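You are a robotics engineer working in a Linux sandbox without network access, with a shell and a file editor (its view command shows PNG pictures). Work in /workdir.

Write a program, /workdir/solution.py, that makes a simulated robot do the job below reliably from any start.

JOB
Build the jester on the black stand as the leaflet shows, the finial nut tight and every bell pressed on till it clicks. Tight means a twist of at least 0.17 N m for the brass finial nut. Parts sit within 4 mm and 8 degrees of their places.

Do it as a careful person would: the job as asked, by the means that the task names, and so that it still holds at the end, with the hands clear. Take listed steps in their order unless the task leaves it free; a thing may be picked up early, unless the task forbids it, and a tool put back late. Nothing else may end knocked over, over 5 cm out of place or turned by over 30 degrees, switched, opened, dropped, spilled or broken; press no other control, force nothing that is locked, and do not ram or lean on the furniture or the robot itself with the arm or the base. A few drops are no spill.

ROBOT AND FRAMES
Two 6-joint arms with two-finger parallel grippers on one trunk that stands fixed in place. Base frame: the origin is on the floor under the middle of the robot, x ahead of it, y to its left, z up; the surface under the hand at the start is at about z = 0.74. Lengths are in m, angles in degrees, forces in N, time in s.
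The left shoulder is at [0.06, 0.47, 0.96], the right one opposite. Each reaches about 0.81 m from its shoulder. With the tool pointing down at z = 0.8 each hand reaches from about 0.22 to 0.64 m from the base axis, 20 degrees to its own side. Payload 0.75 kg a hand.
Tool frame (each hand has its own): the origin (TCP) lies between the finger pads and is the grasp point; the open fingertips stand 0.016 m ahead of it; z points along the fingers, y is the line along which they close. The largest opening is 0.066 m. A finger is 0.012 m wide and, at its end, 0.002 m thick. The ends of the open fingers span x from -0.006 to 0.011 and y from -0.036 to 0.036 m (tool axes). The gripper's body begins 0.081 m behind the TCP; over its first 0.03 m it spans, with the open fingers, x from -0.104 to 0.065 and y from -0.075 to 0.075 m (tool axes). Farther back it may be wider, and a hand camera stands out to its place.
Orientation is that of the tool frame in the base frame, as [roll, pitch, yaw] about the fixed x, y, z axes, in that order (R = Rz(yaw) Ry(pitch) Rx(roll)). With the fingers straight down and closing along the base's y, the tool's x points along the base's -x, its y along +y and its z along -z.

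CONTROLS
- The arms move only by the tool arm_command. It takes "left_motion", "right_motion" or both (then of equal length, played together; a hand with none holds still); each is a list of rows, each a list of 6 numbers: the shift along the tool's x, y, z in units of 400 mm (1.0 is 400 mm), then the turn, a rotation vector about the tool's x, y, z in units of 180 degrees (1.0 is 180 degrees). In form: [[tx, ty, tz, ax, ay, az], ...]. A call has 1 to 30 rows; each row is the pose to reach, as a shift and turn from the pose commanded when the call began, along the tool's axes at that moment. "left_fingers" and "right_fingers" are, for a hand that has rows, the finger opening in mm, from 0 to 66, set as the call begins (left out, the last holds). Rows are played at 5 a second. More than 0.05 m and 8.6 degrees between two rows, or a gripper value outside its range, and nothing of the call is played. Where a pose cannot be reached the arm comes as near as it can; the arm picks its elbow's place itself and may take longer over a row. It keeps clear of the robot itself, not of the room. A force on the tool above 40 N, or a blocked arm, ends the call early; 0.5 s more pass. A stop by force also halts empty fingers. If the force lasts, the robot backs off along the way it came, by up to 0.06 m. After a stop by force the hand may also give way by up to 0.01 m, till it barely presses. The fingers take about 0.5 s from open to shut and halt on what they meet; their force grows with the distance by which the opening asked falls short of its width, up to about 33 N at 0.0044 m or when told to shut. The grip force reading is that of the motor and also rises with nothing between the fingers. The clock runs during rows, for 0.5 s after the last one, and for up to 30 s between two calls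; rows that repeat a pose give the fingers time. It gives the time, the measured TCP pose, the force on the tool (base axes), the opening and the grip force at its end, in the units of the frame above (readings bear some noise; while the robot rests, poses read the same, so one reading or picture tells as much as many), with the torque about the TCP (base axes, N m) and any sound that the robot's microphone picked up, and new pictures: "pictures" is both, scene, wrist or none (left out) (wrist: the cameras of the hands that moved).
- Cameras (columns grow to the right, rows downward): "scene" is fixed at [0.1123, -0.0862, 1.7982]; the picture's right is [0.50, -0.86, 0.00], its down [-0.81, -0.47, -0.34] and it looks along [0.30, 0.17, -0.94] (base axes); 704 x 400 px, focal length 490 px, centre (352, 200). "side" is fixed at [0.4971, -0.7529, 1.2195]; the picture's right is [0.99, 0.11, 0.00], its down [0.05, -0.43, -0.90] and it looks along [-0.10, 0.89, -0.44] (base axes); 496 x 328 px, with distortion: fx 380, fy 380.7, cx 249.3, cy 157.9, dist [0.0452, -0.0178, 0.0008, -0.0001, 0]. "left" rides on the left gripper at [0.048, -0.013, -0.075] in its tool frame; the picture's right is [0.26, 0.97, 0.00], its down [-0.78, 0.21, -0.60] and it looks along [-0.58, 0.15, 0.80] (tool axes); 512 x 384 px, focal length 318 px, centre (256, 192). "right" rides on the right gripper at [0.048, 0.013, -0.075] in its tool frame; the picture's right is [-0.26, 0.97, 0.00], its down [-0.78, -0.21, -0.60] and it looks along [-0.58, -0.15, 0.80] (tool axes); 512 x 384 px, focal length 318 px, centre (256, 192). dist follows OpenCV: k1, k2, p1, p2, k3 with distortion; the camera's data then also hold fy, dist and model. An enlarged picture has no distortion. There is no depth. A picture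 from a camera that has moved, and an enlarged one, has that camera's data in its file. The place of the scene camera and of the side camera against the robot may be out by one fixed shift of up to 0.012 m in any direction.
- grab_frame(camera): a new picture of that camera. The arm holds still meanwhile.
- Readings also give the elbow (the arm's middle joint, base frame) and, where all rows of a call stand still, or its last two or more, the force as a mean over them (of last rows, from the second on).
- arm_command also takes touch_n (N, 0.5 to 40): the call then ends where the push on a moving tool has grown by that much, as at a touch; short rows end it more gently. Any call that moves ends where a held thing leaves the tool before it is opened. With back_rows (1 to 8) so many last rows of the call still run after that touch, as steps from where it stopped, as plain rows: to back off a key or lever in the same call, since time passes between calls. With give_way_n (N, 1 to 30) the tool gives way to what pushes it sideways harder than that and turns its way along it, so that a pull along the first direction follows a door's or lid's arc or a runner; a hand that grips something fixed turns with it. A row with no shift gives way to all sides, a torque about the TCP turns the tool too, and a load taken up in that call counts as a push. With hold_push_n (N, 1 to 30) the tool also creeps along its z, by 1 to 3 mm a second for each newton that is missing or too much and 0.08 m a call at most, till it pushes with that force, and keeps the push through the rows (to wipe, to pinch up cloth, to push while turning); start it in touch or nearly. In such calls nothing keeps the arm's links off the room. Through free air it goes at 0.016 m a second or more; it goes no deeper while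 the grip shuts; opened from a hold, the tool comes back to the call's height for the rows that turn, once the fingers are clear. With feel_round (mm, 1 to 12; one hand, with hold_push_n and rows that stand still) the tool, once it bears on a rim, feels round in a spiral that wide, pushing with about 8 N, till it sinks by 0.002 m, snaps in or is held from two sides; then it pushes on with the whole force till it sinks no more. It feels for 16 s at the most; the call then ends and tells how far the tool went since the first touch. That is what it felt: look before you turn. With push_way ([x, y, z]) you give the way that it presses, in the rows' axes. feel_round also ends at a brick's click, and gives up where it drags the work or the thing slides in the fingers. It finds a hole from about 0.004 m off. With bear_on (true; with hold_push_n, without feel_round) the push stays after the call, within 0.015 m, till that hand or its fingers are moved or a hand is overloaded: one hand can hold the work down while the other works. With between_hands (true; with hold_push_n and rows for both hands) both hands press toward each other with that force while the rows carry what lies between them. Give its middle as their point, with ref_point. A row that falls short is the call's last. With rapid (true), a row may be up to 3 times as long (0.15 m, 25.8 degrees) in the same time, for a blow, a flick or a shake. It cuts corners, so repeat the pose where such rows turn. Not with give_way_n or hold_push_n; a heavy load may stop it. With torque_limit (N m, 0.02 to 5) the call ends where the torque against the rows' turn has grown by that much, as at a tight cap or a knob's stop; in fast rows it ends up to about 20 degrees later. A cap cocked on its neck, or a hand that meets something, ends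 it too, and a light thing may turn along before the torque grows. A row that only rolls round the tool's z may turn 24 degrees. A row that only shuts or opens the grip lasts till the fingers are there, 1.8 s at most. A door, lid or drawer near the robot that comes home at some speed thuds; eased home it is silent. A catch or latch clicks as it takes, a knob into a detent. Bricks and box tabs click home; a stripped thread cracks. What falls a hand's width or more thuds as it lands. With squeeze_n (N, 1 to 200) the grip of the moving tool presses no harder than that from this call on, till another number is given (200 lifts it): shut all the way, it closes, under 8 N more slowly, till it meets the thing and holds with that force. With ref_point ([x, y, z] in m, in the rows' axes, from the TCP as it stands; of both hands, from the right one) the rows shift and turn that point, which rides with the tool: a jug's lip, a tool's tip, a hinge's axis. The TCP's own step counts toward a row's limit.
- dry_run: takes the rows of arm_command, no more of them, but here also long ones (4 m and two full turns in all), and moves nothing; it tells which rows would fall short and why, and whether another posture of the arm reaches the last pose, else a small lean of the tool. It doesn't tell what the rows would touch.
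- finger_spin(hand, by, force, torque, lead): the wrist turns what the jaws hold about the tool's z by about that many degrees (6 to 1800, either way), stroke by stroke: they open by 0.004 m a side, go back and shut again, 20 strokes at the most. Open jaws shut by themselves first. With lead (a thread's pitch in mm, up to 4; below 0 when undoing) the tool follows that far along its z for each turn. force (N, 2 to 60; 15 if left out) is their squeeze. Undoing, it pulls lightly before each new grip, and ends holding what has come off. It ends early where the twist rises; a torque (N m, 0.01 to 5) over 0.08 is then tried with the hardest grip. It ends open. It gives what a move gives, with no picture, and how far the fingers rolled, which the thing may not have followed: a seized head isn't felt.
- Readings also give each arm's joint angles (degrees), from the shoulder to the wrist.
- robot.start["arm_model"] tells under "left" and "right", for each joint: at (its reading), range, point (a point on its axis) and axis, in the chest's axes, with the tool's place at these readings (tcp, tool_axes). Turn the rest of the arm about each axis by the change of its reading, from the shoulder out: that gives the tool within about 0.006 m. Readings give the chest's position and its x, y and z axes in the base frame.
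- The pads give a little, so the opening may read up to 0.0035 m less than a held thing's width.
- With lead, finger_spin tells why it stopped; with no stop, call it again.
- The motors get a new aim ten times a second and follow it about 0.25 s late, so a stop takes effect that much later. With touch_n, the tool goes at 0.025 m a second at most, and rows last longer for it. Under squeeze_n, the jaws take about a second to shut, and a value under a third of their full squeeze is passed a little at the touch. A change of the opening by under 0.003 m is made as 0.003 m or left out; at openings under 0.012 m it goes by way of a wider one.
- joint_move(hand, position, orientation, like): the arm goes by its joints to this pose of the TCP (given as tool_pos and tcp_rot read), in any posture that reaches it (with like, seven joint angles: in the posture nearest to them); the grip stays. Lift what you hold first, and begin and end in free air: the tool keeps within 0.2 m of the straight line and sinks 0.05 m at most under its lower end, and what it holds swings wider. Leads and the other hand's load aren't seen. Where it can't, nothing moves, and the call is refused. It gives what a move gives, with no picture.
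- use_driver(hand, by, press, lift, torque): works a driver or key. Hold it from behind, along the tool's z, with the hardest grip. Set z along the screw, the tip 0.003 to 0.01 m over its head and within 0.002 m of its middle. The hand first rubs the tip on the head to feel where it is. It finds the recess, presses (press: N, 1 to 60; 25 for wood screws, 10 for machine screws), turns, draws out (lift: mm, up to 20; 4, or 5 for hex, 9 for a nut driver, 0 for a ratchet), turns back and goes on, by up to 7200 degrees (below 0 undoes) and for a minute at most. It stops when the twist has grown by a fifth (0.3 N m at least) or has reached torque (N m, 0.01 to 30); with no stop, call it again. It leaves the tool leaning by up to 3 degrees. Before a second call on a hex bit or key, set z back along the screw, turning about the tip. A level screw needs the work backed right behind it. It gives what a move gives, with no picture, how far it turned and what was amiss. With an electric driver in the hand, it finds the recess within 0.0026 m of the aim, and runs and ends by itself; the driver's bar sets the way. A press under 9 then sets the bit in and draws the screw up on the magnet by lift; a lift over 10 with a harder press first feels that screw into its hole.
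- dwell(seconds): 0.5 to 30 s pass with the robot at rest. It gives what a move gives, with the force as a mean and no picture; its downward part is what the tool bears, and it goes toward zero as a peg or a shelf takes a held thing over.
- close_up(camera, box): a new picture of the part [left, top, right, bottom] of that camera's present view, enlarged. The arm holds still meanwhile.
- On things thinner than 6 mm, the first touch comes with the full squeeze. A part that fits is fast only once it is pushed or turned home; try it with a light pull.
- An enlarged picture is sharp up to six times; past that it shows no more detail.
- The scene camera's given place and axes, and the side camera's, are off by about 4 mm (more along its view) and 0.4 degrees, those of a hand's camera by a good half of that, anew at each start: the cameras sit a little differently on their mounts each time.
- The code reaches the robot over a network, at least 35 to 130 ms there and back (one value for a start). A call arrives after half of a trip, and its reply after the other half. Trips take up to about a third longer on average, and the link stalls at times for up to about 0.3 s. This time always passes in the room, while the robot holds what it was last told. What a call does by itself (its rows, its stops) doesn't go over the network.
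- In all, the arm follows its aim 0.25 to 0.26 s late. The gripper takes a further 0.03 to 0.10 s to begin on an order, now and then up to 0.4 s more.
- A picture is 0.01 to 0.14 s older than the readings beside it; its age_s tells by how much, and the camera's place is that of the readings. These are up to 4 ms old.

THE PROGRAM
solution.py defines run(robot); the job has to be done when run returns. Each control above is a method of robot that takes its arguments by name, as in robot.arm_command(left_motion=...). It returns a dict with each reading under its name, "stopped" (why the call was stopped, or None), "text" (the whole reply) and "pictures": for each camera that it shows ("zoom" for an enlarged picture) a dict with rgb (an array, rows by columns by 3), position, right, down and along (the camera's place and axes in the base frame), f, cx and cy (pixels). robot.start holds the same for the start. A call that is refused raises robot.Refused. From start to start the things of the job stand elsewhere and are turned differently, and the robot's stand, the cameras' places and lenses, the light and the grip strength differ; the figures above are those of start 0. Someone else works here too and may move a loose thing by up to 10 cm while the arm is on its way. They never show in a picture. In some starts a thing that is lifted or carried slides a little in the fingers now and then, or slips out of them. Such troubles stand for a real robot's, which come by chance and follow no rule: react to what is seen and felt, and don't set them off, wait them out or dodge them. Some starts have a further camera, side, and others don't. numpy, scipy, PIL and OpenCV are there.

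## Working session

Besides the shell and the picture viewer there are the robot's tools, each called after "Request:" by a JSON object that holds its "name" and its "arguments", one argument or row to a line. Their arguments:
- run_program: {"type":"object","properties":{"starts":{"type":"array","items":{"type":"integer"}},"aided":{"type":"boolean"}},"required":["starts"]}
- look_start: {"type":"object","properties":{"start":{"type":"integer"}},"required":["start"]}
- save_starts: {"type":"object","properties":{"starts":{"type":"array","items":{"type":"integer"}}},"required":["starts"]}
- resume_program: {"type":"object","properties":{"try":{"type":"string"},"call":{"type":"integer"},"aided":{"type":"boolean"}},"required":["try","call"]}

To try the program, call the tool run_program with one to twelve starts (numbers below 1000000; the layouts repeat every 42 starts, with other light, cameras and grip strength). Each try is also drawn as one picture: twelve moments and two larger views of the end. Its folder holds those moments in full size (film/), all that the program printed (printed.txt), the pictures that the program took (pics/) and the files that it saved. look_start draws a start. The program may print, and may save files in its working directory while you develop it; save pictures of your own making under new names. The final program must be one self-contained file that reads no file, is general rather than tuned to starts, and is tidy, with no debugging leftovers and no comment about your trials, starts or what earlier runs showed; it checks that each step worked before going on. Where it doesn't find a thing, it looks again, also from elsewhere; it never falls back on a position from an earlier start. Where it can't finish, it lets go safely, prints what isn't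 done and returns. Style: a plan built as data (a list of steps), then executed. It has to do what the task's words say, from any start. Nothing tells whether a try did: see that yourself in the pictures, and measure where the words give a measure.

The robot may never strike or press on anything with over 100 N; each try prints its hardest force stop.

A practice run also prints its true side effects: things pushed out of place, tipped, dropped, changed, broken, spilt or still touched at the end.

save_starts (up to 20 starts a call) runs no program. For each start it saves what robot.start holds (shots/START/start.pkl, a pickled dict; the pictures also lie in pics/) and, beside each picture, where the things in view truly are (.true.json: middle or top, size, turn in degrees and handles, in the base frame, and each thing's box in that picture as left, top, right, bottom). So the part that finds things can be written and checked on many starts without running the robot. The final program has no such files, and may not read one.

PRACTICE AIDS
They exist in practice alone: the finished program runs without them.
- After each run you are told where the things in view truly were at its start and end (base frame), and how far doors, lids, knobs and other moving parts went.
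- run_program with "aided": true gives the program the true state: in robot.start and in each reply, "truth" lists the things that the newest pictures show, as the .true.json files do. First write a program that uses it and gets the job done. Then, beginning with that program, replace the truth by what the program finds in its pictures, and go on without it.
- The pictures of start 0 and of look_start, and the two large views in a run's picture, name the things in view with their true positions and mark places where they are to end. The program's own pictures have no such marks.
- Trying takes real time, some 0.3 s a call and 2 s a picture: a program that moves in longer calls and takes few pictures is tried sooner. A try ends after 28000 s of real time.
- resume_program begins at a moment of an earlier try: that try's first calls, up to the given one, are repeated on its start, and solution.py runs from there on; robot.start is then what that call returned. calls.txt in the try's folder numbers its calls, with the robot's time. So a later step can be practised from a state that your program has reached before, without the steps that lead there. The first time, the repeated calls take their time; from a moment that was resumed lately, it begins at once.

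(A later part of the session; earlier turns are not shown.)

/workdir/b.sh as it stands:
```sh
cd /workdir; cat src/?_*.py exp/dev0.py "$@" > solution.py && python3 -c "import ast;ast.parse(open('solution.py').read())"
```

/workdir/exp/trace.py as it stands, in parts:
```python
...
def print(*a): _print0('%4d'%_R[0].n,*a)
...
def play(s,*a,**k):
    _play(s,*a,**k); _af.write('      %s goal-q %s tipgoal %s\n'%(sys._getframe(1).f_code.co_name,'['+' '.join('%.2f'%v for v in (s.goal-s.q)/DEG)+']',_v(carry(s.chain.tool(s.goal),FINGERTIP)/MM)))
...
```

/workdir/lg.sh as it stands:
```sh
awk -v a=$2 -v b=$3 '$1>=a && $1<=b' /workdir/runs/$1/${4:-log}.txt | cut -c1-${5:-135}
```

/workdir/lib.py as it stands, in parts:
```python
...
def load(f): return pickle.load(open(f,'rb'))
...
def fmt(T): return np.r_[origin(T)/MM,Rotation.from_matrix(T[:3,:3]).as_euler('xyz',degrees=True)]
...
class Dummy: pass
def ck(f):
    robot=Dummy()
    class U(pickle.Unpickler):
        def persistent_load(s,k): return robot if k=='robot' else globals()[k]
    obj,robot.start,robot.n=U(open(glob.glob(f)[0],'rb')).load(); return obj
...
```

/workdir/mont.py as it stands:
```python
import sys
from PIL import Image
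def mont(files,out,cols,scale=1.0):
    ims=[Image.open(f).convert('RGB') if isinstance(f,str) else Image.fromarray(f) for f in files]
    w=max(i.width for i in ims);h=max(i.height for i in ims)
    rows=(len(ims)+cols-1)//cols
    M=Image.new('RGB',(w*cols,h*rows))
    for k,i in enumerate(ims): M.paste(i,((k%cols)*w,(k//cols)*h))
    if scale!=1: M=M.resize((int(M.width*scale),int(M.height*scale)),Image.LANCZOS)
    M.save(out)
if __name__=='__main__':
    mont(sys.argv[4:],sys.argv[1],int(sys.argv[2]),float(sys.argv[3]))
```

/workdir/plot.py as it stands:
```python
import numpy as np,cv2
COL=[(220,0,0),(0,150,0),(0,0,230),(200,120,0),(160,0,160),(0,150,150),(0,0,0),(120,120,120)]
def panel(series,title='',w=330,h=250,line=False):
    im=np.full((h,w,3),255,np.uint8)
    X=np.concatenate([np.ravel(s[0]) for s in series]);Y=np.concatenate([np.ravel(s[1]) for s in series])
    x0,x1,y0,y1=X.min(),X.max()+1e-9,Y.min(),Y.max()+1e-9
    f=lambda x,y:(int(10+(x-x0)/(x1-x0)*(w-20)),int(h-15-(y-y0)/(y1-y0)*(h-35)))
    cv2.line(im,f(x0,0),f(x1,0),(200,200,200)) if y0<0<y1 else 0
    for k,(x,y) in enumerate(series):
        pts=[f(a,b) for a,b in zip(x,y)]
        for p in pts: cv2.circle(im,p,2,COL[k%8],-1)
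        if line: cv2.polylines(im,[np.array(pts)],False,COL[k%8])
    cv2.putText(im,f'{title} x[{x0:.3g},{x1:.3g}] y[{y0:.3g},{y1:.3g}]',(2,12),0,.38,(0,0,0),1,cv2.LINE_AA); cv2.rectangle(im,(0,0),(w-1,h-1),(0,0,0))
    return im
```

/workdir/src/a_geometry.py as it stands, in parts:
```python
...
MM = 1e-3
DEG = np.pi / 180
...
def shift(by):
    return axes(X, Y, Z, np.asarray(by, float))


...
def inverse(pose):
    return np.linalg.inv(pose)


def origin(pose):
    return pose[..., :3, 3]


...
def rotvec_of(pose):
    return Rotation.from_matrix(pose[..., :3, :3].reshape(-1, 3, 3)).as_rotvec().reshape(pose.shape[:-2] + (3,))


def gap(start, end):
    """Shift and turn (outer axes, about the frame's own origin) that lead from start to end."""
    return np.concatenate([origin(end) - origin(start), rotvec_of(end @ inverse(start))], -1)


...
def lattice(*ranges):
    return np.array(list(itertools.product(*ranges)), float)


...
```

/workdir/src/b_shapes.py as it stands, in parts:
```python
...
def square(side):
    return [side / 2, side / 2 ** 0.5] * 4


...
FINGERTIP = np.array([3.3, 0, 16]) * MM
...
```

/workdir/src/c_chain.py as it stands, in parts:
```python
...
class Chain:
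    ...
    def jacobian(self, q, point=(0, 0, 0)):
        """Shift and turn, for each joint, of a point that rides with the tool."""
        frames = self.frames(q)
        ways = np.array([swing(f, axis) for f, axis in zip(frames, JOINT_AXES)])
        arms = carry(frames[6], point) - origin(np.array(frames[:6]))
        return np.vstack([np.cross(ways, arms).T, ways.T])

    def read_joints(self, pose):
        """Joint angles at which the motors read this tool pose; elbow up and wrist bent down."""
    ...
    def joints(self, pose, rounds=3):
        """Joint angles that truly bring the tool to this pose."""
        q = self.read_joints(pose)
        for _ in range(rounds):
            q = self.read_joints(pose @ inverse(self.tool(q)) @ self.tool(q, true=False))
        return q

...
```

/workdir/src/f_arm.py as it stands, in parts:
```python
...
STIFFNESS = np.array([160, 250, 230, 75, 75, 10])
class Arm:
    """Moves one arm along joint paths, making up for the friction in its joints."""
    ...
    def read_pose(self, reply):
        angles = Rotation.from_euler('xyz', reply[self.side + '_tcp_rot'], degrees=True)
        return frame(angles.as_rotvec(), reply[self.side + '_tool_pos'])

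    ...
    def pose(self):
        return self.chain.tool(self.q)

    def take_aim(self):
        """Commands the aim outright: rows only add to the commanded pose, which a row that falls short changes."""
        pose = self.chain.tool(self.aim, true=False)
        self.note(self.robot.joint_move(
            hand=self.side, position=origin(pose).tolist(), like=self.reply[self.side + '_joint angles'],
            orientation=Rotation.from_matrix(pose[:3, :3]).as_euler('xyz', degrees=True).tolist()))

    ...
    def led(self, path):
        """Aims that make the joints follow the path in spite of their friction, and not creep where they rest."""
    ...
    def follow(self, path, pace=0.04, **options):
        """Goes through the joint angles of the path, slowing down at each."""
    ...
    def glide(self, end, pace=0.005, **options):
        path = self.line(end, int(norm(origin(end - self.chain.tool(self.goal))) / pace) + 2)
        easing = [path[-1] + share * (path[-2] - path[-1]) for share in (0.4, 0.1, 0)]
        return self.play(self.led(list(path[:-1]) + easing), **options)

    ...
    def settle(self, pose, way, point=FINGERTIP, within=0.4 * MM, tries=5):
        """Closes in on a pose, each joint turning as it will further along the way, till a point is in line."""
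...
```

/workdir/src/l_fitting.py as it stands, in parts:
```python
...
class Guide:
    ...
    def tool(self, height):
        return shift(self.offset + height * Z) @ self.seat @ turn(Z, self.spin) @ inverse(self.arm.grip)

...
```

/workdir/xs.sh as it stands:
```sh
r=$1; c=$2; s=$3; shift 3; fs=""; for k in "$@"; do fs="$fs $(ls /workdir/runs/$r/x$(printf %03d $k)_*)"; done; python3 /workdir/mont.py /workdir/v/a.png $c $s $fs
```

```bash
cd /workdir && cat > q2.py <<'E'
from lib import *
D={}
for s in (1,4,5,6):
    L=load(f'runs/034_start{s}/L.pkl')
    for tag in dict.fromkeys(l[0] for l in L):
        R=[l for l in L if l[0]==tag]
        if tag[-1] in '+-':
            e=np.array([l[1]-l[2] for l in R])[2:]/DEG*(1 if tag[-1]=='+' else -1); D.setdefault(tag[:-1],[]).append(e)
            if tag[:-1] in('ease.7','jm.7'): print(s,tag,e.mean(0))
        else:
            e=np.array([l[4]@l[5]/STIFFNESS for l in R])/DEG; D.setdefault(tag,[]).append(e); D.setdefault(tag+' q',[]).append(np.array([l[1] for l in R])/DEG)
for k,v in D.items():
    c=[e-e.mean(0) for e in v]; sd=np.sqrt(np.mean(np.concatenate(c)**2,0)); ac=np.mean(np.concatenate([e[1:]*e[:-1] for e in c]),0)/(sd**2+1e-9)
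    print('%9s'%k,'sd',sd,'ac',ac,'mean',np.concatenate(v).mean(0))
print(D['one.7'][0].T); print(D['ease.7'][0].T);print(D['jm.7'][0].T)
E
python3 q2.py
```

```text
1 ease.7+ [ 0.13 -0.43  0.73  0.12 -0.4   0.26]
1 ease.7- [-0.02  0.4  -0.64 -0.02  0.2  -0.03]
1 jm.7+ [ 0.03  0.   -0.13  0.05 -0.03  0.03]
1 jm.7- [-0.   -0.06  0.   -0.01 -0.1   0.01]
4 ease.7+ [ 0.07 -0.36  0.56  0.16 -0.27  0.1 ]
4 ease.7- [-0.05  0.19 -0.6   0.02  0.14 -0.14]
4 jm.7+ [ 0.02 -0.07 -0.11  0.05 -0.11  0.  ]
4 jm.7- [-0.03 -0.23 -0.06  0.01 -0.2  -0.07]
5 ease.7+ [ 0.09 -0.32  0.62  0.16 -0.35  0.18]
5 ease.7- [-0.05  0.12 -0.4   0.02  0.01 -0.13]
5 jm.7+ [-0.02 -0.04 -0.12  0.04 -0.07 -0.02]
5 jm.7- [-0.01 -0.22  0.02 -0.07 -0.22  0.08]
6 ease.7+ [ 0.13 -0.33  0.65  0.06 -0.34  0.23]
6 ease.7- [-0.06  0.29 -0.5   0.04  0.11 -0.1 ]
6 jm.7+ [ 0.04 -0.   -0.09 -0.   -0.11  0.07]
6 jm.7- [-0.   -0.07 -0.07  0.   -0.15  0.06]
   one.25 sd [0.07 0.13 0.18 0.13 0.17 0.17] ac [-0.03  0.3   0.38 -0.06  0.27  0.22] mean [-0.    0.   -0.04  0.07 -0.1   0.02]
  ease.25 sd [0.07 0.12 0.14 0.13 0.15 0.16] ac [0.13 0.25 0.31 0.07 0.08 0.33] mean [ 0.03  0.04  0.02  0.1  -0.03  0.07]
    one.7 sd [0.09 0.12 0.18 0.14 0.15 0.2 ] ac [-0.02  0.33  0.23 -0.3   0.02 -0.38] mean [-0.   -0.07 -0.05  0.08 -0.17 -0.  ]
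   ease.7 sd [0.07 0.1  0.14 0.11 0.12 0.18] ac [-0.   -0.03  0.14 -0.06  0.03 -0.13] mean [ 0.03 -0.05  0.05  0.07 -0.11  0.05]
    jm.25 sd [0.07 0.09 0.12 0.14 0.13 0.17] ac [ 0.02 -0.04 -0.06  0.15  0.09  0.24] mean [ 0.01 -0.08  0.03  0.06 -0.1   0.02]
     jm.7 sd [0.05 0.09 0.15 0.11 0.16 0.18] ac [-0.02 -0.06 -0.09  0.08 -0.05 -0.42] mean [ 0.   -0.09 -0.07  0.01 -0.12  0.02]
  touch.7 sd [0.08 0.12 0.19 0.13 0.18 0.18] ac [ 0.16  0.37  0.43  0.04  0.2  -0.19] mean [ 0.01 -0.05 -0.06  0.03 -0.09  0.02]
  rapid.7 sd [0.09 0.13 0.18 0.12 0.17 0.19] ac [ 0.09  0.06  0.06 -0.25 -0.01 -0.27] mean [-0.02 -0.07 -0.11  0.04 -0.12  0.02]
    dwell sd [0.03 0.02 0.02 0.03 0.03 0.12] ac [ 0.09  0.03 -0.1   0.11  0.01 -0.02] mean [ 0.   -0.03 -0.19 -0.03 -0.4   0.01]
  dwell q sd [0.   0.   0.01 0.   0.   0.  ] ac [0.89 0.88 0.82 0.86 0.65 0.87] mean [-40.06  15.08  79.99  -7.94  65.21   5.02]
    still sd [0.03 0.02 0.02 0.03 0.03 0.12] ac [-0.03 -0.01 -0.01  0.04  0.02 -0.17] mean [ 0.   -0.03 -0.19 -0.03 -0.39 -0.  ]
  still q sd [0. 0. 0. 0. 0. 0.] ac [0. 0. 0. 0. 0. 0.] mean [-40.06  15.08  79.99  -7.94  65.21   5.01]
[[ 0.01  0.16  0.02  0.11  0.1   0.08  0.05  0.18  0.05  0.08  0.19  0.13]
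 [-0.38 -0.48 -0.41 -0.4  -0.5  -0.4  -0.55 -0.32 -0.33 -0.31 -0.31 -0.31]
 [ 0.53  0.62  0.8   0.56  0.7   0.76  0.83  0.48  0.5   0.56  0.38  0.48]
 [ 0.24  0.08  0.18  0.12  0.11  0.28  0.24 -0.    0.33  0.23  0.08  0.1 ]
 [-0.27 -0.31 -0.51 -0.3  -0.41 -0.35 -0.53 -0.34 -0.41 -0.55 -0.32 -0.52]
 [-0.09  0.4   0.05  0.37  0.11  0.28  0.03  0.4  -0.08  0.35  0.25  0.32]]
[[ 0.09  0.14  0.08  0.23  0.19  0.06  0.07  0.08  0.07  0.14  0.23  0.22]
 [-0.46 -0.47 -0.44 -0.34 -0.41 -0.37 -0.41 -0.4  -0.48 -0.48 -0.49 -0.4 ]
 [ 0.75  0.69  0.9   0.68  0.68  0.66  0.77  0.67  0.73  0.74  0.84  0.61]
 [ 0.25 -0.02  0.25  0.02 -0.1   0.1   0.19  0.2   0.28  0.12  0.21 -0.02]
 [-0.38 -0.29 -0.49 -0.26 -0.33 -0.25 -0.31 -0.5  -0.69 -0.44 -0.52 -0.32]
 [ 0.29  0.42  0.28  0.62  0.37 -0.08  0.16  0.33 -0.13  0.04  0.25  0.53]]
[[ 0.    0.03  0.08  0.05  0.07 -0.02  0.09  0.02 -0.05  0.02  0.06  0.03]
 [ 0.04  0.01  0.05  0.05 -0.03 -0.12 -0.05  0.05 -0.08  0.11  0.06 -0.05]
 [-0.11 -0.17 -0.25 -0.22  0.03  0.04 -0.06 -0.19 -0.01 -0.22 -0.23 -0.13]
 [ 0.17  0.07 -0.06  0.   -0.01  0.15  0.05  0.02  0.23  0.1  -0.01 -0.11]
 [-0.05  0.06  0.12  0.12 -0.17 -0.2  -0.01  0.05 -0.13 -0.07  0.04 -0.12]
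 [-0.19  0.05  0.35 -0.07  0.31 -0.08  0.22  0.02 -0.04 -0.18  0.15 -0.21]]
```

```bash
cd /workdir && cat > q3.py <<'E'
from lib import *
B=ck('runs/033_start1/ck_0061.pkl'); ch=B.arms[0].chain
Ls=[load(f'runs/034_start{s}/L.pkl') for s in (1,4,5,6)]
e=np.mean([[l[1]-l[2] for l in L] for L in Ls],0); tags=[l[0] for l in Ls[0]]; g=np.array([l[2] for l in Ls[0]]); aim=np.array([l[3] for l in Ls[0]])
for i in range(0,264,4):
    T=ch.tool(g[i],False); d=inverse(T)@ch.tool(g[i]+e[i:i+2].mean(0),False); m=inverse(ch.tool(aim[i],False))@ch.tool(aim[i+1],False)
    print(i,tags[i],e[i:i+2].mean(0)/DEG,origin(d)/MM,np.round(np.r_[origin(m)/.4,rotvec_of(m)/np.pi]*1000,2) if i<40 else '')
E
python3 q3.py | head -44; sed -n 8,12p runs/034_start1/calls.txt | cut -c1-250
```

```text
0 one.25+ [ 0.02 -0.    0.12  0.13  0.06 -0.02] [0.91 0.64 0.51] [ 7.16  7.99  7.65 -1.46  4.13  0.33]
4 one.25+ [ 0.06 -0.03  0.04  0.09 -0.05  0.25] [ 0.05  0.83 -0.06] [ 7.18  7.65  7.7  -1.31  4.17  0.33]
8 one.25+ [ 0.05 -0.06  0.13  0.08 -0.12  0.06] [0.25 0.71 0.09] [ 7.19  7.31  7.74 -1.15  4.21  0.33]
12 one.25+ [ 0.04 -0.14  0.25  0.04 -0.26  0.04] [0.33 0.47 0.05] [ 7.19  6.97  7.78 -0.99  4.25  0.33]
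16 one.25+ [ 0.08 -0.11  0.16  0.12 -0.17  0.1 ] [ 0.27  0.98 -0.13] [ 7.18  6.63  7.81 -0.83  4.28  0.34]
20 one.25- [ 0.05  0.07  0.05 -0.06  0.1  -0.02] [0.68 0.15 0.78] [-7.1  -6.66 -7.99  0.9  -4.29 -0.35]
24 one.25- [ 0.05  0.06 -0.01 -0.07  0.21  0.05] [0.76 0.11 0.43] [-7.11 -7.   -7.96  1.06 -4.26 -0.34]
28 one.25- [ 0.02 -0.07  0.17  0.04 -0.04  0.05] [0.73 0.22 0.23] [-7.11 -7.33 -7.91  1.22 -4.22 -0.34]
32 one.25- [ 0.06 -0.09  0.26 -0.08  0.07  0.07] [1.5  0.17 0.39] [-7.1  -7.66 -7.87  1.38 -4.18 -0.34]
36 one.25- [ 0.03 -0.18  0.3   0.03  0.04  0.  ] [ 1.5   0.29 -0.16] [-7.08 -7.99 -7.82  1.53 -4.13 -0.35]
40 ease.25+ [ 0.1  -0.23  0.44  0.07 -0.09  0.2 ] [1.76 1.04 0.05] 
44 ease.25+ [ 0.08 -0.2   0.41  0.06 -0.09  0.22] [1.68 0.87 0.21] 
48 ease.25+ [ 0.06 -0.26  0.5   0.13 -0.18  0.14] [1.82 0.83 0.2 ] 
52 ease.25+ [ 0.07 -0.24  0.49  0.14 -0.23  0.21] [1.67 0.91 0.38] 
56 ease.25+ [ 0.12 -0.16  0.49  0.11 -0.07  0.23] [2.34 1.1  1.01] 
60 ease.25- [ 0.03 -0.2   0.3  -0.05 -0.22  0.02] [ 0.59  0.02 -0.17] 
64 ease.25- [ 0.06 -0.19  0.3  -0.12 -0.05  0.12] [ 1.16 -0.04 -0.13] 
68 ease.25- [ 0.04 -0.29  0.48 -0.04 -0.15 -0.05] [ 1.67  0.01 -0.15] 
72 ease.25- [ 0.02 -0.32  0.44 -0.07  0.03 -0.01] [ 1.98 -0.26 -0.6 ] 
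76 ease.25- [ 0.01 -0.44  0.59 -0.03 -0.2   0.03] [ 1.85 -0.13 -0.89] 
80 one.7+ [ 0.08 -0.54  0.76 -0.   -0.4   0.25] [ 1.89  0.54 -1.07] 
84 one.7+ [ 0.04 -0.45  0.61  0.12 -0.35  0.18] [ 1.55  0.51 -0.79] 
88 one.7+ [ 0.07 -0.39  0.55  0.1  -0.42  0.15] [ 1.25  0.63 -0.36] 
92 one.7+ [ 0.08 -0.35  0.42  0.18 -0.43  0.1 ] [ 0.79  1.07 -0.55] 
96 one.7- [ 0.05 -0.19  0.64  0.   -0.18  0.06] [ 2.56 -0.17  1.69] 
100 one.7- [ 0.13 -0.24  0.65 -0.05 -0.11  0.25] [2.94 0.49 1.19] 
104 one.7- [ 0.12 -0.33  0.69 -0.12 -0.    0.22] [3.31 0.37 0.46] 
108 ease.7+ [ 0.08 -0.51  0.86  0.11 -0.33  0.25] [ 2.8   0.9  -0.32] 
112 ease.7+ [ 0.06 -0.38  0.72  0.15 -0.33  0.19] [2.4  0.74 0.32] 
116 ease.7+ [ 0.06 -0.36  0.66  0.15 -0.36  0.1 ] [2.05 0.65 0.38] 
120 ease.7+ [ 0.16 -0.33  0.55  0.14 -0.41  0.23] [1.62 1.31 0.35] 
124 ease.7- [ 0.04 -0.17  0.45  0.01 -0.22 -0.  ] [1.49 0.04 0.94] 
128 ease.7- [ 0.06 -0.27  0.59 -0.02 -0.18  0.09] [2.25 0.16 0.71] 
132 ease.7- [ 0.06 -0.29  0.6  -0.08 -0.08  0.2 ] [2.58 0.1  0.39] 
136 jm.25+ [ 0.05 -0.04  0.19  0.07  0.09  0.14] [1.33 0.7  0.53] 
140 jm.25+ [ 0.03 -0.02  0.04  0.07 -0.03  0.08] [ 0.1   0.46 -0.01] 
144 jm.25+ [ 0.02 -0.03  0.04  0.13 -0.05  0.  ] [ 0.08  0.57 -0.08] 
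148 jm.25+ [ 0.04 -0.   -0.01  0.05  0.02  0.1 ] [ 0.06  0.51 -0.09] 
152 jm.25+ [ 0.   -0.07  0.08  0.14 -0.14 -0.  ] [-0.08  0.5  -0.22] 
156 jm.25- [ 0.    0.14 -0.02 -0.02  0.   -0.04] [0.04 0.03 1.03] 
160 jm.25- [ 0.02  0.13 -0.03 -0.07  0.1  -0.07] [ 0.37 -0.03  0.9 ] 
164 jm.25- [-0.02  0.16 -0.08  0.05  0.08 -0.02] [0.07 0.08 0.97] 
168 jm.25- [ 0.03  0.11  0.   -0.06  0.22 -0.02] [0.96 0.05 0.93] 
172 jm.25- [-0.02  0.15 -0.09  0.04  0.2  -0.05] [ 0.46 -0.01  0.84] 
8 12.2 s arm_command
9 12.9 s arm_command
10 13.7 s arm_command
11 14.5 s arm_command
12 15.3 s arm_command
```

```bash
cd /workdir && cat > q3.py <<'E'
from lib import *
B=ck('runs/033_start1/ck_0061.pkl'); ch=B.arms[0].chain
Ls=[load(f'runs/034_start{s}/L.pkl') for s in (1,4,5,6)]
tags=np.array([l[0] for l in Ls[0]]); q=np.array([[l[1] for l in L] for L in Ls]); g=np.array([[l[2] for l in L] for L in Ls]); aim=np.array([[l[3] for l in L] for L in Ls])
tq=np.array([[l[4]@l[5]/STIFFNESS for l in L] for L in Ls])
def cen(e,keys):
    return np.concatenate([e[:,tags==t][:,2:]-e[:,tags==t][:,2:].mean(1,keepdims=True) for t in keys],1)
for keys in (['jm.25+','jm.25-','jm.7+','jm.7-'],['ease.25+','ease.25-','ease.7+','ease.7-']):
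    c=cen(q-g,keys)/DEG; print('cross-start',[round(float(np.corrcoef(c[:,:,j])[np.triu_indices(4,1)].mean()),2) for j in range(6)])
    print(np.corrcoef(c.reshape(-1,6).T))
    t=cen(tq,keys)/DEG; print('torque sd',t.std((0,1)),'corr',[round(float(np.corrcoef(t[...,j].ravel(),c[...,j].ravel())[0,1]),2) for j in range(6)])
    d=cen(gap(ch.tool(g,False),ch.tool(q,False)),keys)/np.r_[[MM]*3,[DEG]*3]; print('cart',d.std((0,1))); print(np.corrcoef(d.reshape(-1,6).T))
for j in (0,2,4): print((q-g)[:,tags=='jm.25+',j]/DEG)
E
python3 q3.py
```

```text
cross-start [-0.06, -0.03, -0.06, -0.04, 0.08, -0.04]
[[ 1.    0.01  0.02 -0.83  0.07  0.52]
 [ 0.01  1.   -0.84 -0.02  0.69  0.02]
 [ 0.02 -0.84  1.    0.01 -0.7  -0.01]
 [-0.83 -0.02  0.01  1.   -0.04 -0.51]
 [ 0.07  0.69 -0.7  -0.04  1.    0.03]
 [ 0.52  0.02 -0.01 -0.51  0.03  1.  ]]
torque sd [0.09 0.08 0.12 0.08 0.17 0.13] corr [-0.07, 0.24, 0.01, 0.12, 0.31, -0.02]
cart [0.36 0.37 0.42 0.12 0.13 0.15]
[[ 1.   -0.37  0.37 -0.33 -0.33  0.02]
 [-0.37  1.   -0.35  0.26  0.32  0.01]
 [ 0.37 -0.35  1.   -0.45 -0.49 -0.01]
 [-0.33  0.26 -0.45  1.    0.15 -0.09]
 [-0.33  0.32 -0.49  0.15  1.    0.08]
 [ 0.02  0.01 -0.01 -0.09  0.08  1.  ]]
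cross-start [0.03, 0.17, 0.14, 0.06, 0.1, -0.09]
[[ 1.    0.23 -0.21 -0.53  0.19  0.54]
 [ 0.23  1.   -0.67 -0.16  0.52  0.07]
 [-0.21 -0.67  1.    0.16 -0.46 -0.03]
 [-0.53 -0.16  0.16  1.   -0.22 -0.45]
 [ 0.19  0.52 -0.46 -0.22  1.    0.17]
 [ 0.54  0.07 -0.03 -0.45  0.17  1.  ]]
torque sd [0.09 0.1  0.18 0.08 0.26 0.13] corr [0.04, 0.19, 0.22, 0.22, 0.21, -0.01]
cart [0.55 0.5  0.7  0.13 0.16 0.13]
[[ 1.   -0.18  0.37 -0.36 -0.47  0.08]
 [-0.18  1.   -0.36  0.54  0.27 -0.13]
 [ 0.37 -0.36  1.   -0.63 -0.67  0.08]
 [-0.36  0.54 -0.63  1.    0.35 -0.14]
 [-0.47  0.27 -0.67  0.35  1.   -0.03]
 [ 0.08 -0.13  0.08 -0.14 -0.03  1.  ]]
[[ 0.08  0.08 -0.13 -0.02  0.08  0.02 -0.08  0.12  0.13  0.1   0.12 -0.01  0.14  0.16  0.02  0.08 -0.01  0.08  0.03 -0.  ]
 [-0.08  0.13  0.11  0.01  0.05  0.04  0.08 -0.06 -0.04 -0.05  0.06  0.09  0.    0.02 -0.01  0.05 -0.05  0.01 -0.04  0.08]
 [ 0.14  0.09  0.09  0.    0.01 -0.04 -0.08 -0.   -0.09  0.08  0.06  0.03  0.11 -0.05 -0.04  0.08 -0.02 -0.06  0.05 -0.03]
 [ 0.1  -0.12  0.06 -0.12 -0.02  0.09 -0.07  0.04 -0.07  0.08 -0.1   0.03 -0.11  0.05  0.07  0.04 -0.01  0.1   0.02  0.18]]
[[ 0.32  0.04 -0.13 -0.1   0.14 -0.14  0.07 -0.18 -0.02  0.12 -0.1   0.16 -0.11 -0.03  0.01 -0.06  0.19 -0.12  0.    0.09]
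 [ 0.32  0.27 -0.04  0.12  0.05  0.02 -0.13 -0.29 -0.06 -0.09  0.01 -0.25 -0.05 -0.01 -0.09  0.06  0.11 -0.14 -0.04 -0.  ]
 [ 0.27 -0.    0.03 -0.27 -0.02 -0.04 -0.22  0.19  0.22  0.1  -0.07  0.17  0.01 -0.09 -0.22 -0.1  -0.04  0.28  0.13  0.1 ]
 [ 0.27  0.03 -0.04  0.12  0.22  0.07 -0.16  0.03  0.11 -0.05  0.14  0.05  0.05  0.12  0.15  0.11  0.26  0.11  0.24 -0.06]]
[[ 0.34  0.28  0.03 -0.07 -0.17  0.16 -0.07  0.16 -0.1   0.05  0.16 -0.17  0.14 -0.1   0.07 -0.01 -0.16 -0.04 -0.14 -0.04]
 [ 0.07 -0.17  0.14 -0.17 -0.03 -0.    0.07  0.45  0.11  0.02  0.01  0.21 -0.04 -0.08  0.06  0.06 -0.2  -0.01 -0.2  -0.25]
 [-0.01  0.2  -0.01  0.24 -0.02  0.06  0.06 -0.2  -0.32  0.03 -0.01 -0.33  0.23  0.09 -0.02 -0.11 -0.05 -0.33 -0.24 -0.2 ]
 [-0.04  0.04 -0.09 -0.13 -0.08 -0.17  0.01 -0.06 -0.14 -0.   -0.26 -0.11 -0.03 -0.06 -0.25  0.11 -0.1  -0.25 -0.16 -0.16]]
```

```bash
cd /workdir && cat > q4.py <<'E'
from lib import *
A=[];Bq=[];C=[]
for f in glob.glob('shots/*/start.pkl'):
    r=Dummy(); r.start=load(f)
    for s in ('left','right'):
        a=Arm(r,s); j=np.array(r.start[s+'_joint angles']); A.append(a.q/DEG-j[[0,1,3,4,5,6]]); Bq.append(np.r_[a.q/DEG,j]); C.append(fmt(a.chain.mount))
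A=np.array(A); print(len(A)); print(np.array(Bq)[:6]); print(A.mean(0),A.std(0))
for f in sorted(glob.glob('runs/033_start0/ck*pkl'))[:8]:
    B=ck(f)
    for a in B.arms[:1]: print(a.chain.read_joints(a.read_pose(a.reply))/DEG,a.reply[a.side+'_joint angles'])
print(B.arms[0].reply['text'])
E
python3 q4.py
```

```text
40
[[-50.91  11.74  76.94   0.13  92.11 -50.9   50.9   11.8    0.    76.9   -0.1   92.2   50.8 ]
 [ 50.57   9.87  83.9   -0.07  86.95  50.47  50.6    9.9    0.    83.9   -0.1   87.    50.5 ]
 [-61.62  24.18  59.4   -0.02  97.22 -61.62  61.6   24.3    0.    59.3    0.1   97.3   61.5 ]
 [ 39.06   1.43  82.04  -0.07  97.23  39.05  39.     1.4    0.    82.     0.    97.2   39.  ]
 [-51.3   13.88  74.41   0.06  92.43 -51.3   51.3   13.9    0.    74.4    0.    92.5   51.3 ]
 [ 50.58   9.26  78.47  -0.21  93.    50.57  50.5    9.2    0.    78.5   -0.1   93.    50.5 ]]
[-52.64  -0.01   0.02  -0.02  -0.03 -52.57] [54.49  0.05  0.06  0.08  0.06 54.44]
[-49.42  26.26  72.31  20.59  76.81 -30.85] [49.4, 26.3, 0.0, 72.2, -20.6, 76.9, 30.8]
[-63.96  38.77  71.39  39.71  84.86 -25.67] [64.0, 38.8, 0.0, 71.3, -39.7, 84.9, 25.6]
[-20.2   37.27  89.2  -56.9   46.45  93.83] [20.2, 37.3, 0.0, 89.2, 56.9, 46.5, -93.9]
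[-47.58  58.41  36.85  10.55  91.05 -76.33] [47.6, 58.4, 0.0, 36.8, -10.5, 91.1, 76.3]
[-31.61  29.5   88.62  -4.1   55.24  29.62] [31.6, 29.5, 0.0, 88.6, 4.1, 55.3, -29.7]
[-53.37  41.03  76.89  -0.91  48.29   5.39] [53.4, 41.0, 0.0, 76.9, 0.9, 48.3, -5.5]
[ 34.88 -20.45 105.02   0.32  84.73  -0.15] [-34.9, -20.4, 0.0, 104.9, -0.3, 84.9, 0.1]
[-52.72  22.12 106.56  35.    38.   -74.55] [52.7, 22.1, 0.0, 106.5, -34.9, 38.0, 74.4]
t: 771.1
left_tool_pos: [0.3961, 0.1449, 0.851]
left_tcp_rot: [179.7, 27.6, 176.3]
left_force: [2.8, -4.0, -0.1]
left_torque: [0.18, 0.1, 0.13]
left_gripper_width: 0.0274
left_gripper_force: 0.0
left_joint angles: [52.7, 22.1, 0.0, 106.5, -34.9, 38.0, 74.4]
left_elbow: [0.162, 0.3359, 1.216]
right_tool_pos: [0.2934, -0.6341, 1.0944]
right_tcp_rot: [-179.8, 10.5, 144.8]
right_force: [4.5, -2.8, 3.1]
right_torque: [0.01, -0.03, 0.02]
right_gripper_width: 0.0659
right_gripper_force: 0.1
right_joint angles: [-34.9, -20.5, 0.0, 105.0, -0.2, 85.1, 0.2]
right_elbow: [0.0191, -0.4418, 1.2621]
left joints allow a turn about the tool's z of: [250.0, -100.0]
chest position: [-0.0002, 0.0001, 0.96]
chest axes: [[1.0, 0.0, 0.0], [0.0, 1.0, 0.0], [0.0, 0.0, 1.0]]
```

```bash
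cd /workdir && cat > exp/e21.py <<'E'
def run(robot):
    a=Arm(robot,'left'); b=Arm(robot,'right'); L=[]; ch=a.chain
    b.take_aim(); b.follow([np.array([-35,-20,105,0,85,0])*DEG]); a.take_aim()
    Q=np.array([[-40,15,80,0,85,5],[-46,35,47,1.3,92,-33],[-49,5,100,-5,40,2],[-45,20,72,25,70,-30],[-60,30,75,80,66,-68]])*DEG
    def runup(T,length,deg):
        q=ch.joints(T); Ji=np.linalg.inv(ch.jacobian(q,FINGERTIP)); sig=np.sqrt((Ji**2)@(np.r_[[.35*MM]*3,[.13*DEG]*3]**2))
        W=lattice([0],[0],[-length],*[np.linspace(-deg,deg,5)*DEG]*3); d=W@Ji.T; k=(abs(d)/sig)[:,:5].min(1).argmax(); return q,d[k]
    for n,q0 in enumerate(Q):
        a.follow([q0]); T=ch.tool(q0)
        def rec(tag): L.append((n,tag,gap(T@shift(FINGERTIP),a.pose@shift(FINGERTIP)),a.q-q0))
        for tag in ('old','tilt4','tilt1','tiltjm','straight','big','tiltease'):
            a.bias*=0; a.take_aim()
            for i in range(4 if tag=='old' else 7):
                if tag=='old': a.glide(shift(.014*Z)@T); a.settle(shift(.0073*Z)@T,-Z); a.glide(T,2*MM)
                else:
                    q,d=runup(T,.008 if tag!='big' else .014,{'straight':0,'big':3}.get(tag,1.5))
                    sh={'tilt1':[0],'tiltjm':[],'tiltease':[.75,.5,.25,.1,.025,0]}.get(tag,[.75,.5,.25,0])
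                    a.play(a.led([q-d*s for s in [.7,1.25,1.25,1]+sh]))
                    if tag=='tiltjm': a.aim=a.led([q])[-1]; a.take_aim()
                rec(tag)
    pickle.dump(L,open('L.pkl','wb'))
E
sh b.sh exp/e21.py
```

```text
(no output)
```

Request:
{"name": "run_program", "arguments": {
  "starts": [4,5],
  "aided": true
}}

```text
start 4: the program ran to its end; ended at 791 s after 407 calls; force stops 0; side effects: none; picture: runs/035_start4/film.png
truly, at the start (base frame, m): black jester stand middle [0.41, -0.09, 0.827], turned 170.0 degrees; purple ruff middle [0.562, 0.233, 0.757], turned -180.0 degrees; yellow frill middle [0.427, 0.271, 0.755], turned -80.0 degrees; masked jester head middle [0.32, 0.192, 0.777], turned 75.0 degrees; harlequin crown middle [0.336, 0.073, 0.76], turned -150.0 degrees; red horn middle [0.585, -0.313, 0.756], turned 154.0 degrees; green horn middle [0.522, -0.343, 0.796], turned 0.0 degrees; red horn middle [0.568, -0.037, 0.756], turned 143.0 degrees; green horn middle [0.58, -0.364, 0.756], turned -12.0 degrees; brass finial nut middle [0.481, 0.127, 0.762], turned -133.0 degrees; silver bell middle [0.324, -0.458, 0.76], turned -81.0 degrees; gold bell middle [0.438, -0.458, 0.759], turned -74.0 degrees; silver bell middle [0.422, -0.286, 0.76], turned -145.0 degrees; gold bell middle [0.283, -0.26, 0.759], turned 27.0 degrees; silver bell middle [0.299, -0.117, 0.76], turned -126.0 degrees; gold bell middle [0.356, -0.345, 0.759], turned -6.0 degrees
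truly, at the end (base frame, m): black jester stand middle [0.41, -0.09, 0.827], turned 170.0 degrees; purple ruff middle [0.562, 0.233, 0.757], turned -180.0 degrees; yellow frill middle [0.427, 0.271, 0.755], turned -80.0 degrees; masked jester head middle [0.32, 0.192, 0.777], turned 75.0 degrees; harlequin crown middle [0.336, 0.073, 0.76], turned -150.0 degrees; red horn middle [0.585, -0.313, 0.756], turned 154.0 degrees; green horn middle [0.522, -0.343, 0.796], turned 0.0 degrees; red horn middle [0.568, -0.037, 0.756], turned 143.0 degrees; green horn middle [0.58, -0.364, 0.756], turned -12.0 degrees; brass finial nut middle [0.481, 0.127, 0.762], turned -133.0 degrees; silver bell middle [0.324, -0.458, 0.76], turned -81.0 degrees; gold bell middle [0.438, -0.458, 0.759], turned -74.0 degrees; silver bell middle [0.422, -0.286, 0.76], turned -145.0 degrees; gold bell middle [0.283, -0.26, 0.759], turned 27.0 degrees; silver bell middle [0.299, -0.117, 0.76], turned -126.0 degrees; gold bell middle [0.356, -0.345, 0.759], turned -6.0 degrees

start 5: the program ran to its end; ended at 760 s after 392 calls; force stops 0; side effects: none; picture: runs/035_start5/film.png
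truly, at the start (base frame, m): black jester stand middle [0.449, 0.115, 0.827], turned 138.0 degrees; purple ruff middle [0.51, 0.401, 0.757], turned -177.0 degrees; yellow frill middle [0.479, 0.547, 0.753], turned 69.0 degrees; masked jester head middle [0.342, 0.324, 0.777], turned 138.0 degrees; harlequin crown middle [0.297, 0.128, 0.76], turned 163.0 degrees; red horn middle [0.575, 0.046, 0.756], turned 64.0 degrees; green horn middle [0.646, -0.252, 0.747], turned 29.0 degrees; red horn middle [0.592, -0.106, 0.761], turned -102.0 degrees; green horn middle [0.579, -0.153, 0.756], turned -30.0 degrees; brass finial nut middle [0.292, 0.447, 0.762], turned -26.0 degrees; silver bell middle [0.394, -0.242, 0.76], turned 31.0 degrees; gold bell middle [0.291, -0.253, 0.759], turned -25.0 degrees; silver bell middle [0.359, -0.332, 0.75], turned -118.0 degrees; gold bell middle [0.489, -0.272, 0.751], turned 44.0 degrees; silver bell middle [0.349, -0.116, 0.76], turned 78.0 degrees; gold bell middle [0.302, -0.083, 0.759], turned 72.0 degrees
truly, at the end (base frame, m): black jester stand middle [0.449, 0.115, 0.827], turned 138.0 degrees; purple ruff middle [0.51, 0.401, 0.757], turned -177.0 degrees; yellow frill middle [0.479, 0.547, 0.753], turned 69.0 degrees; masked jester head middle [0.342, 0.324, 0.777], turned 138.0 degrees; harlequin crown middle [0.297, 0.128, 0.76], turned 163.0 degrees; red horn middle [0.575, 0.046, 0.756], turned 64.0 degrees; green horn middle [0.646, -0.252, 0.747], turned 29.0 degrees; red horn middle [0.592, -0.106, 0.761], turned -102.0 degrees; green horn middle [0.579, -0.153, 0.756], turned -30.0 degrees; brass finial nut middle [0.292, 0.447, 0.762], turned -26.0 degrees; silver bell middle [0.394, -0.242, 0.76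], turned 31.0 degrees; gold bell middle [0.291, -0.253, 0.759], turned -25.0 degrees; silver bell middle [0.359, -0.332, 0.75], turned -118.0 degrees; gold bell middle [0.489, -0.272, 0.751], turned 44.0 degrees; silver bell middle [0.349, -0.116, 0.76], turned 78.0 degrees; gold bell middle [0.302, -0.083, 0.759], turned 72.0 degrees
```

```bash
cd /workdir && cat > q5.py <<'E'
from lib import *
Ls=[load(f) for f in sorted(glob.glob(f'runs/{sys.argv[1]}_*/L.pkl'))]
for tag in dict.fromkeys(l[1] for l in Ls[0]):
    print(tag)
    S=[]
    for n in range(5):
        E=[np.array([l[2][:3] for l in L if l[:2]==(n,tag)])/MM for L in Ls]
        sd=np.sqrt(np.mean([e.var(0,ddof=1) for e in E],0)); S.append(sd); print('  ',n,'sd',sd,'mean',*[np.round(e.mean(0),1) for e in E])
    print('   all',np.sqrt(np.mean(np.square(S),0)))
E
python3 q5.py 035
```

```text
old
   0 sd [0.7  0.44 0.77] mean [-0.5  0.2  0. ] [-0.   0.1  0.2]
   1 sd [0.41 0.38 1.03] mean [0.1 0.4 0.3] [ 0.3 -0.1 -0.3]
   2 sd [0.28 0.52 0.63] mean [-0.6 -0.2 -0.4] [0.  0.4 0.3]
   3 sd [0.45 0.71 0.58] mean [ 0.1  0.7 -0.1] [ 0.2  0.3 -0.1]
   4 sd [0.33 0.59 0.65] mean [ 0.2 -0.1  0.4] [-0.   0.1 -0.2]
   all [0.46 0.54 0.75]
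tilt4
   0 sd [0.59 0.2  0.39] mean [ 0.9 -0.3  0.1] [ 0.4 -0.   0.3]
   1 sd [0.33 0.34 0.53] mean [ 0.6 -0.3 -1.8] [ 0.5  0.1 -1.8]
   2 sd [0.52 0.57 0.54] mean [-0.7  0.9 -0.6] [-0.9  0.6 -0.6]
   3 sd [0.36 0.34 0.51] mean [-0.3 -0.9 -0.8] [-0.5 -1.  -1.2]
   4 sd [0.41 0.43 0.47] mean [ 0.2 -0.1 -2.4] [-0.  -0.6 -2.3]
   all [0.45 0.4  0.49]
tilt1
   0 sd [0.54 0.49 0.53] mean [ 1.  -0.4  0.2] [ 0.2 -0.1  0.4]
   1 sd [0.53 0.62 0.35] mean [ 0.4 -0.6 -1.3] [ 0.7  0.2 -1.8]
   2 sd [0.58 0.31 0.62] mean [-1.1  0.6 -0.1] [-0.9  0.7  0. ]
   3 sd [0.45 0.5  0.49] mean [-0.6 -0.6 -0.7] [-0.4 -0.9 -0.3]
   4 sd [0.41 0.51 0.46] mean [-0.2 -0.3 -2.5] [-0.2 -0.5 -2.2]
   all [0.51 0.5  0.5 ]
tiltjm
   0 sd [0.31 0.25 0.3 ] mean [ 0.6 -0.2 -0. ] [ 0.2 -0.2  0.3]
   1 sd [0.25 0.3  0.24] mean [ 0.4 -0.1 -1.9] [ 0.5 -0.1 -1.8]
   2 sd [0.22 0.32 0.24] mean [-0.8  0.7 -0.5] [-0.9  0.6 -0.1]
   3 sd [0.23 0.22 0.25] mean [-0.3 -0.8 -0.7] [-0.4 -0.4 -0.8]
   4 sd [0.22 0.21 0.26] mean [ 0.  -0.6 -2. ] [-0.3 -0.7 -2.1]
   all [0.25 0.26 0.26]
straight
   0 sd [0.26 0.24 0.83] mean [ 0.3 -0.2  0.7] [ 0.1 -0.5  0.4]
   1 sd [0.28 0.31 0.63] mean [ 0.3  0.1 -1.9] [-0.1  0.1 -1.2]
   2 sd [0.5  0.42 0.46] mean [ 0.1 -0.3  1.7] [-0.8 -0.3  1.3]
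   3 sd [0.43 0.69 0.88] mean [ 0.3 -0.6  0. ] [ 0.2 -0.3 -0.4]
   4 sd [0.37 0.62 0.52] mean [ 0.5 -0.  -0.6] [-0.3  0.  -1.4]
   all [0.38 0.49 0.68]
big
   0 sd [0.49 0.33 0.57] mean [ 0.7 -0.2  0.2] [ 0.6 -0.2  0.2]
   1 sd [0.31 0.56 0.37] mean [ 0.4  0.1 -2.3] [ 0.4 -0.2 -1.8]
   2 sd [0.54 0.44 0.34] mean [-1.2  1.  -0.6] [-1.2  0.3 -0.5]
   3 sd [0.44 0.42 0.41] mean [-0.4 -0.9 -0.7] [-0.1 -0.7 -0.7]
   4 sd [0.39 0.43 0.34] mean [ 0.3 -0.4 -2.2] [-0.3 -0.6 -2.3]
   all [0.44 0.44 0.41]
tiltease
   0 sd [0.3  0.41 0.41] mean [ 0.4 -0.1  0.1] [ 0.1 -0.2  0.2]
   1 sd [0.38 0.42 0.46] mean [ 0.5  0.1 -2. ] [ 0.3  0.1 -1.9]
   2 sd [0.39 0.41 0.52] mean [-0.7  0.8 -0.5] [-0.7  0.6 -0.7]
   3 sd [0.42 0.35 0.37] mean [-0.3 -0.5 -0.8] [-0.6 -0.8 -1. ]
   4 sd [0.44 0.35 0.17] mean [-0.1 -0.6 -2.1] [ 0.  -0.1 -2. ]
   all [0.39 0.39 0.4 ]
```

```bash
cd /workdir && sh lg.sh 033_start1 2395 2429 | cut -c1-110; sh xs.sh 033_start1 3 0.7 181 182 183 184 185 186
```

```text
2395 CHECKPOINT 2395 green horn
2395 Done: stand the horns in the crown
2395 FIT gold bell t 4213 real 6183
2403    inspect gold bell 0.48 [328.6 -231.6 760.1] moved 0.7 tilt 0 #178
2411    follow_host red horn 0.58 [0.2 0.7 0.1 0.3 1.1 1.3] #179
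2411    sight red horn 0.59 [-0.1 0.7 -0.3 0.3 1.1 1.3] #180
2411   take right gold bell cost 0.8 w 17/27 lean 38 tilt 0 [-0.1 -0.0 11.2]
2417    close_on gold bell 0.46 [-0.1 -0.8 0.1 1.1 0.4 0.0] #181
2421    shut w 15.5 [0.5 -0.0 -0.0]
2424    grip 0.51 [-0.2 -0.2 0.4 -0.0 1.3 0.2] w 15.5 #182
2428    grip 0.59 [-0.2 -0.1 0.8 0.1 0.7 -0.2] w 15.5 #183
2429    check_host red horn 0.51 [-0.7 -0.4 0.4 -0.0 0.0 -0.0] #184
```

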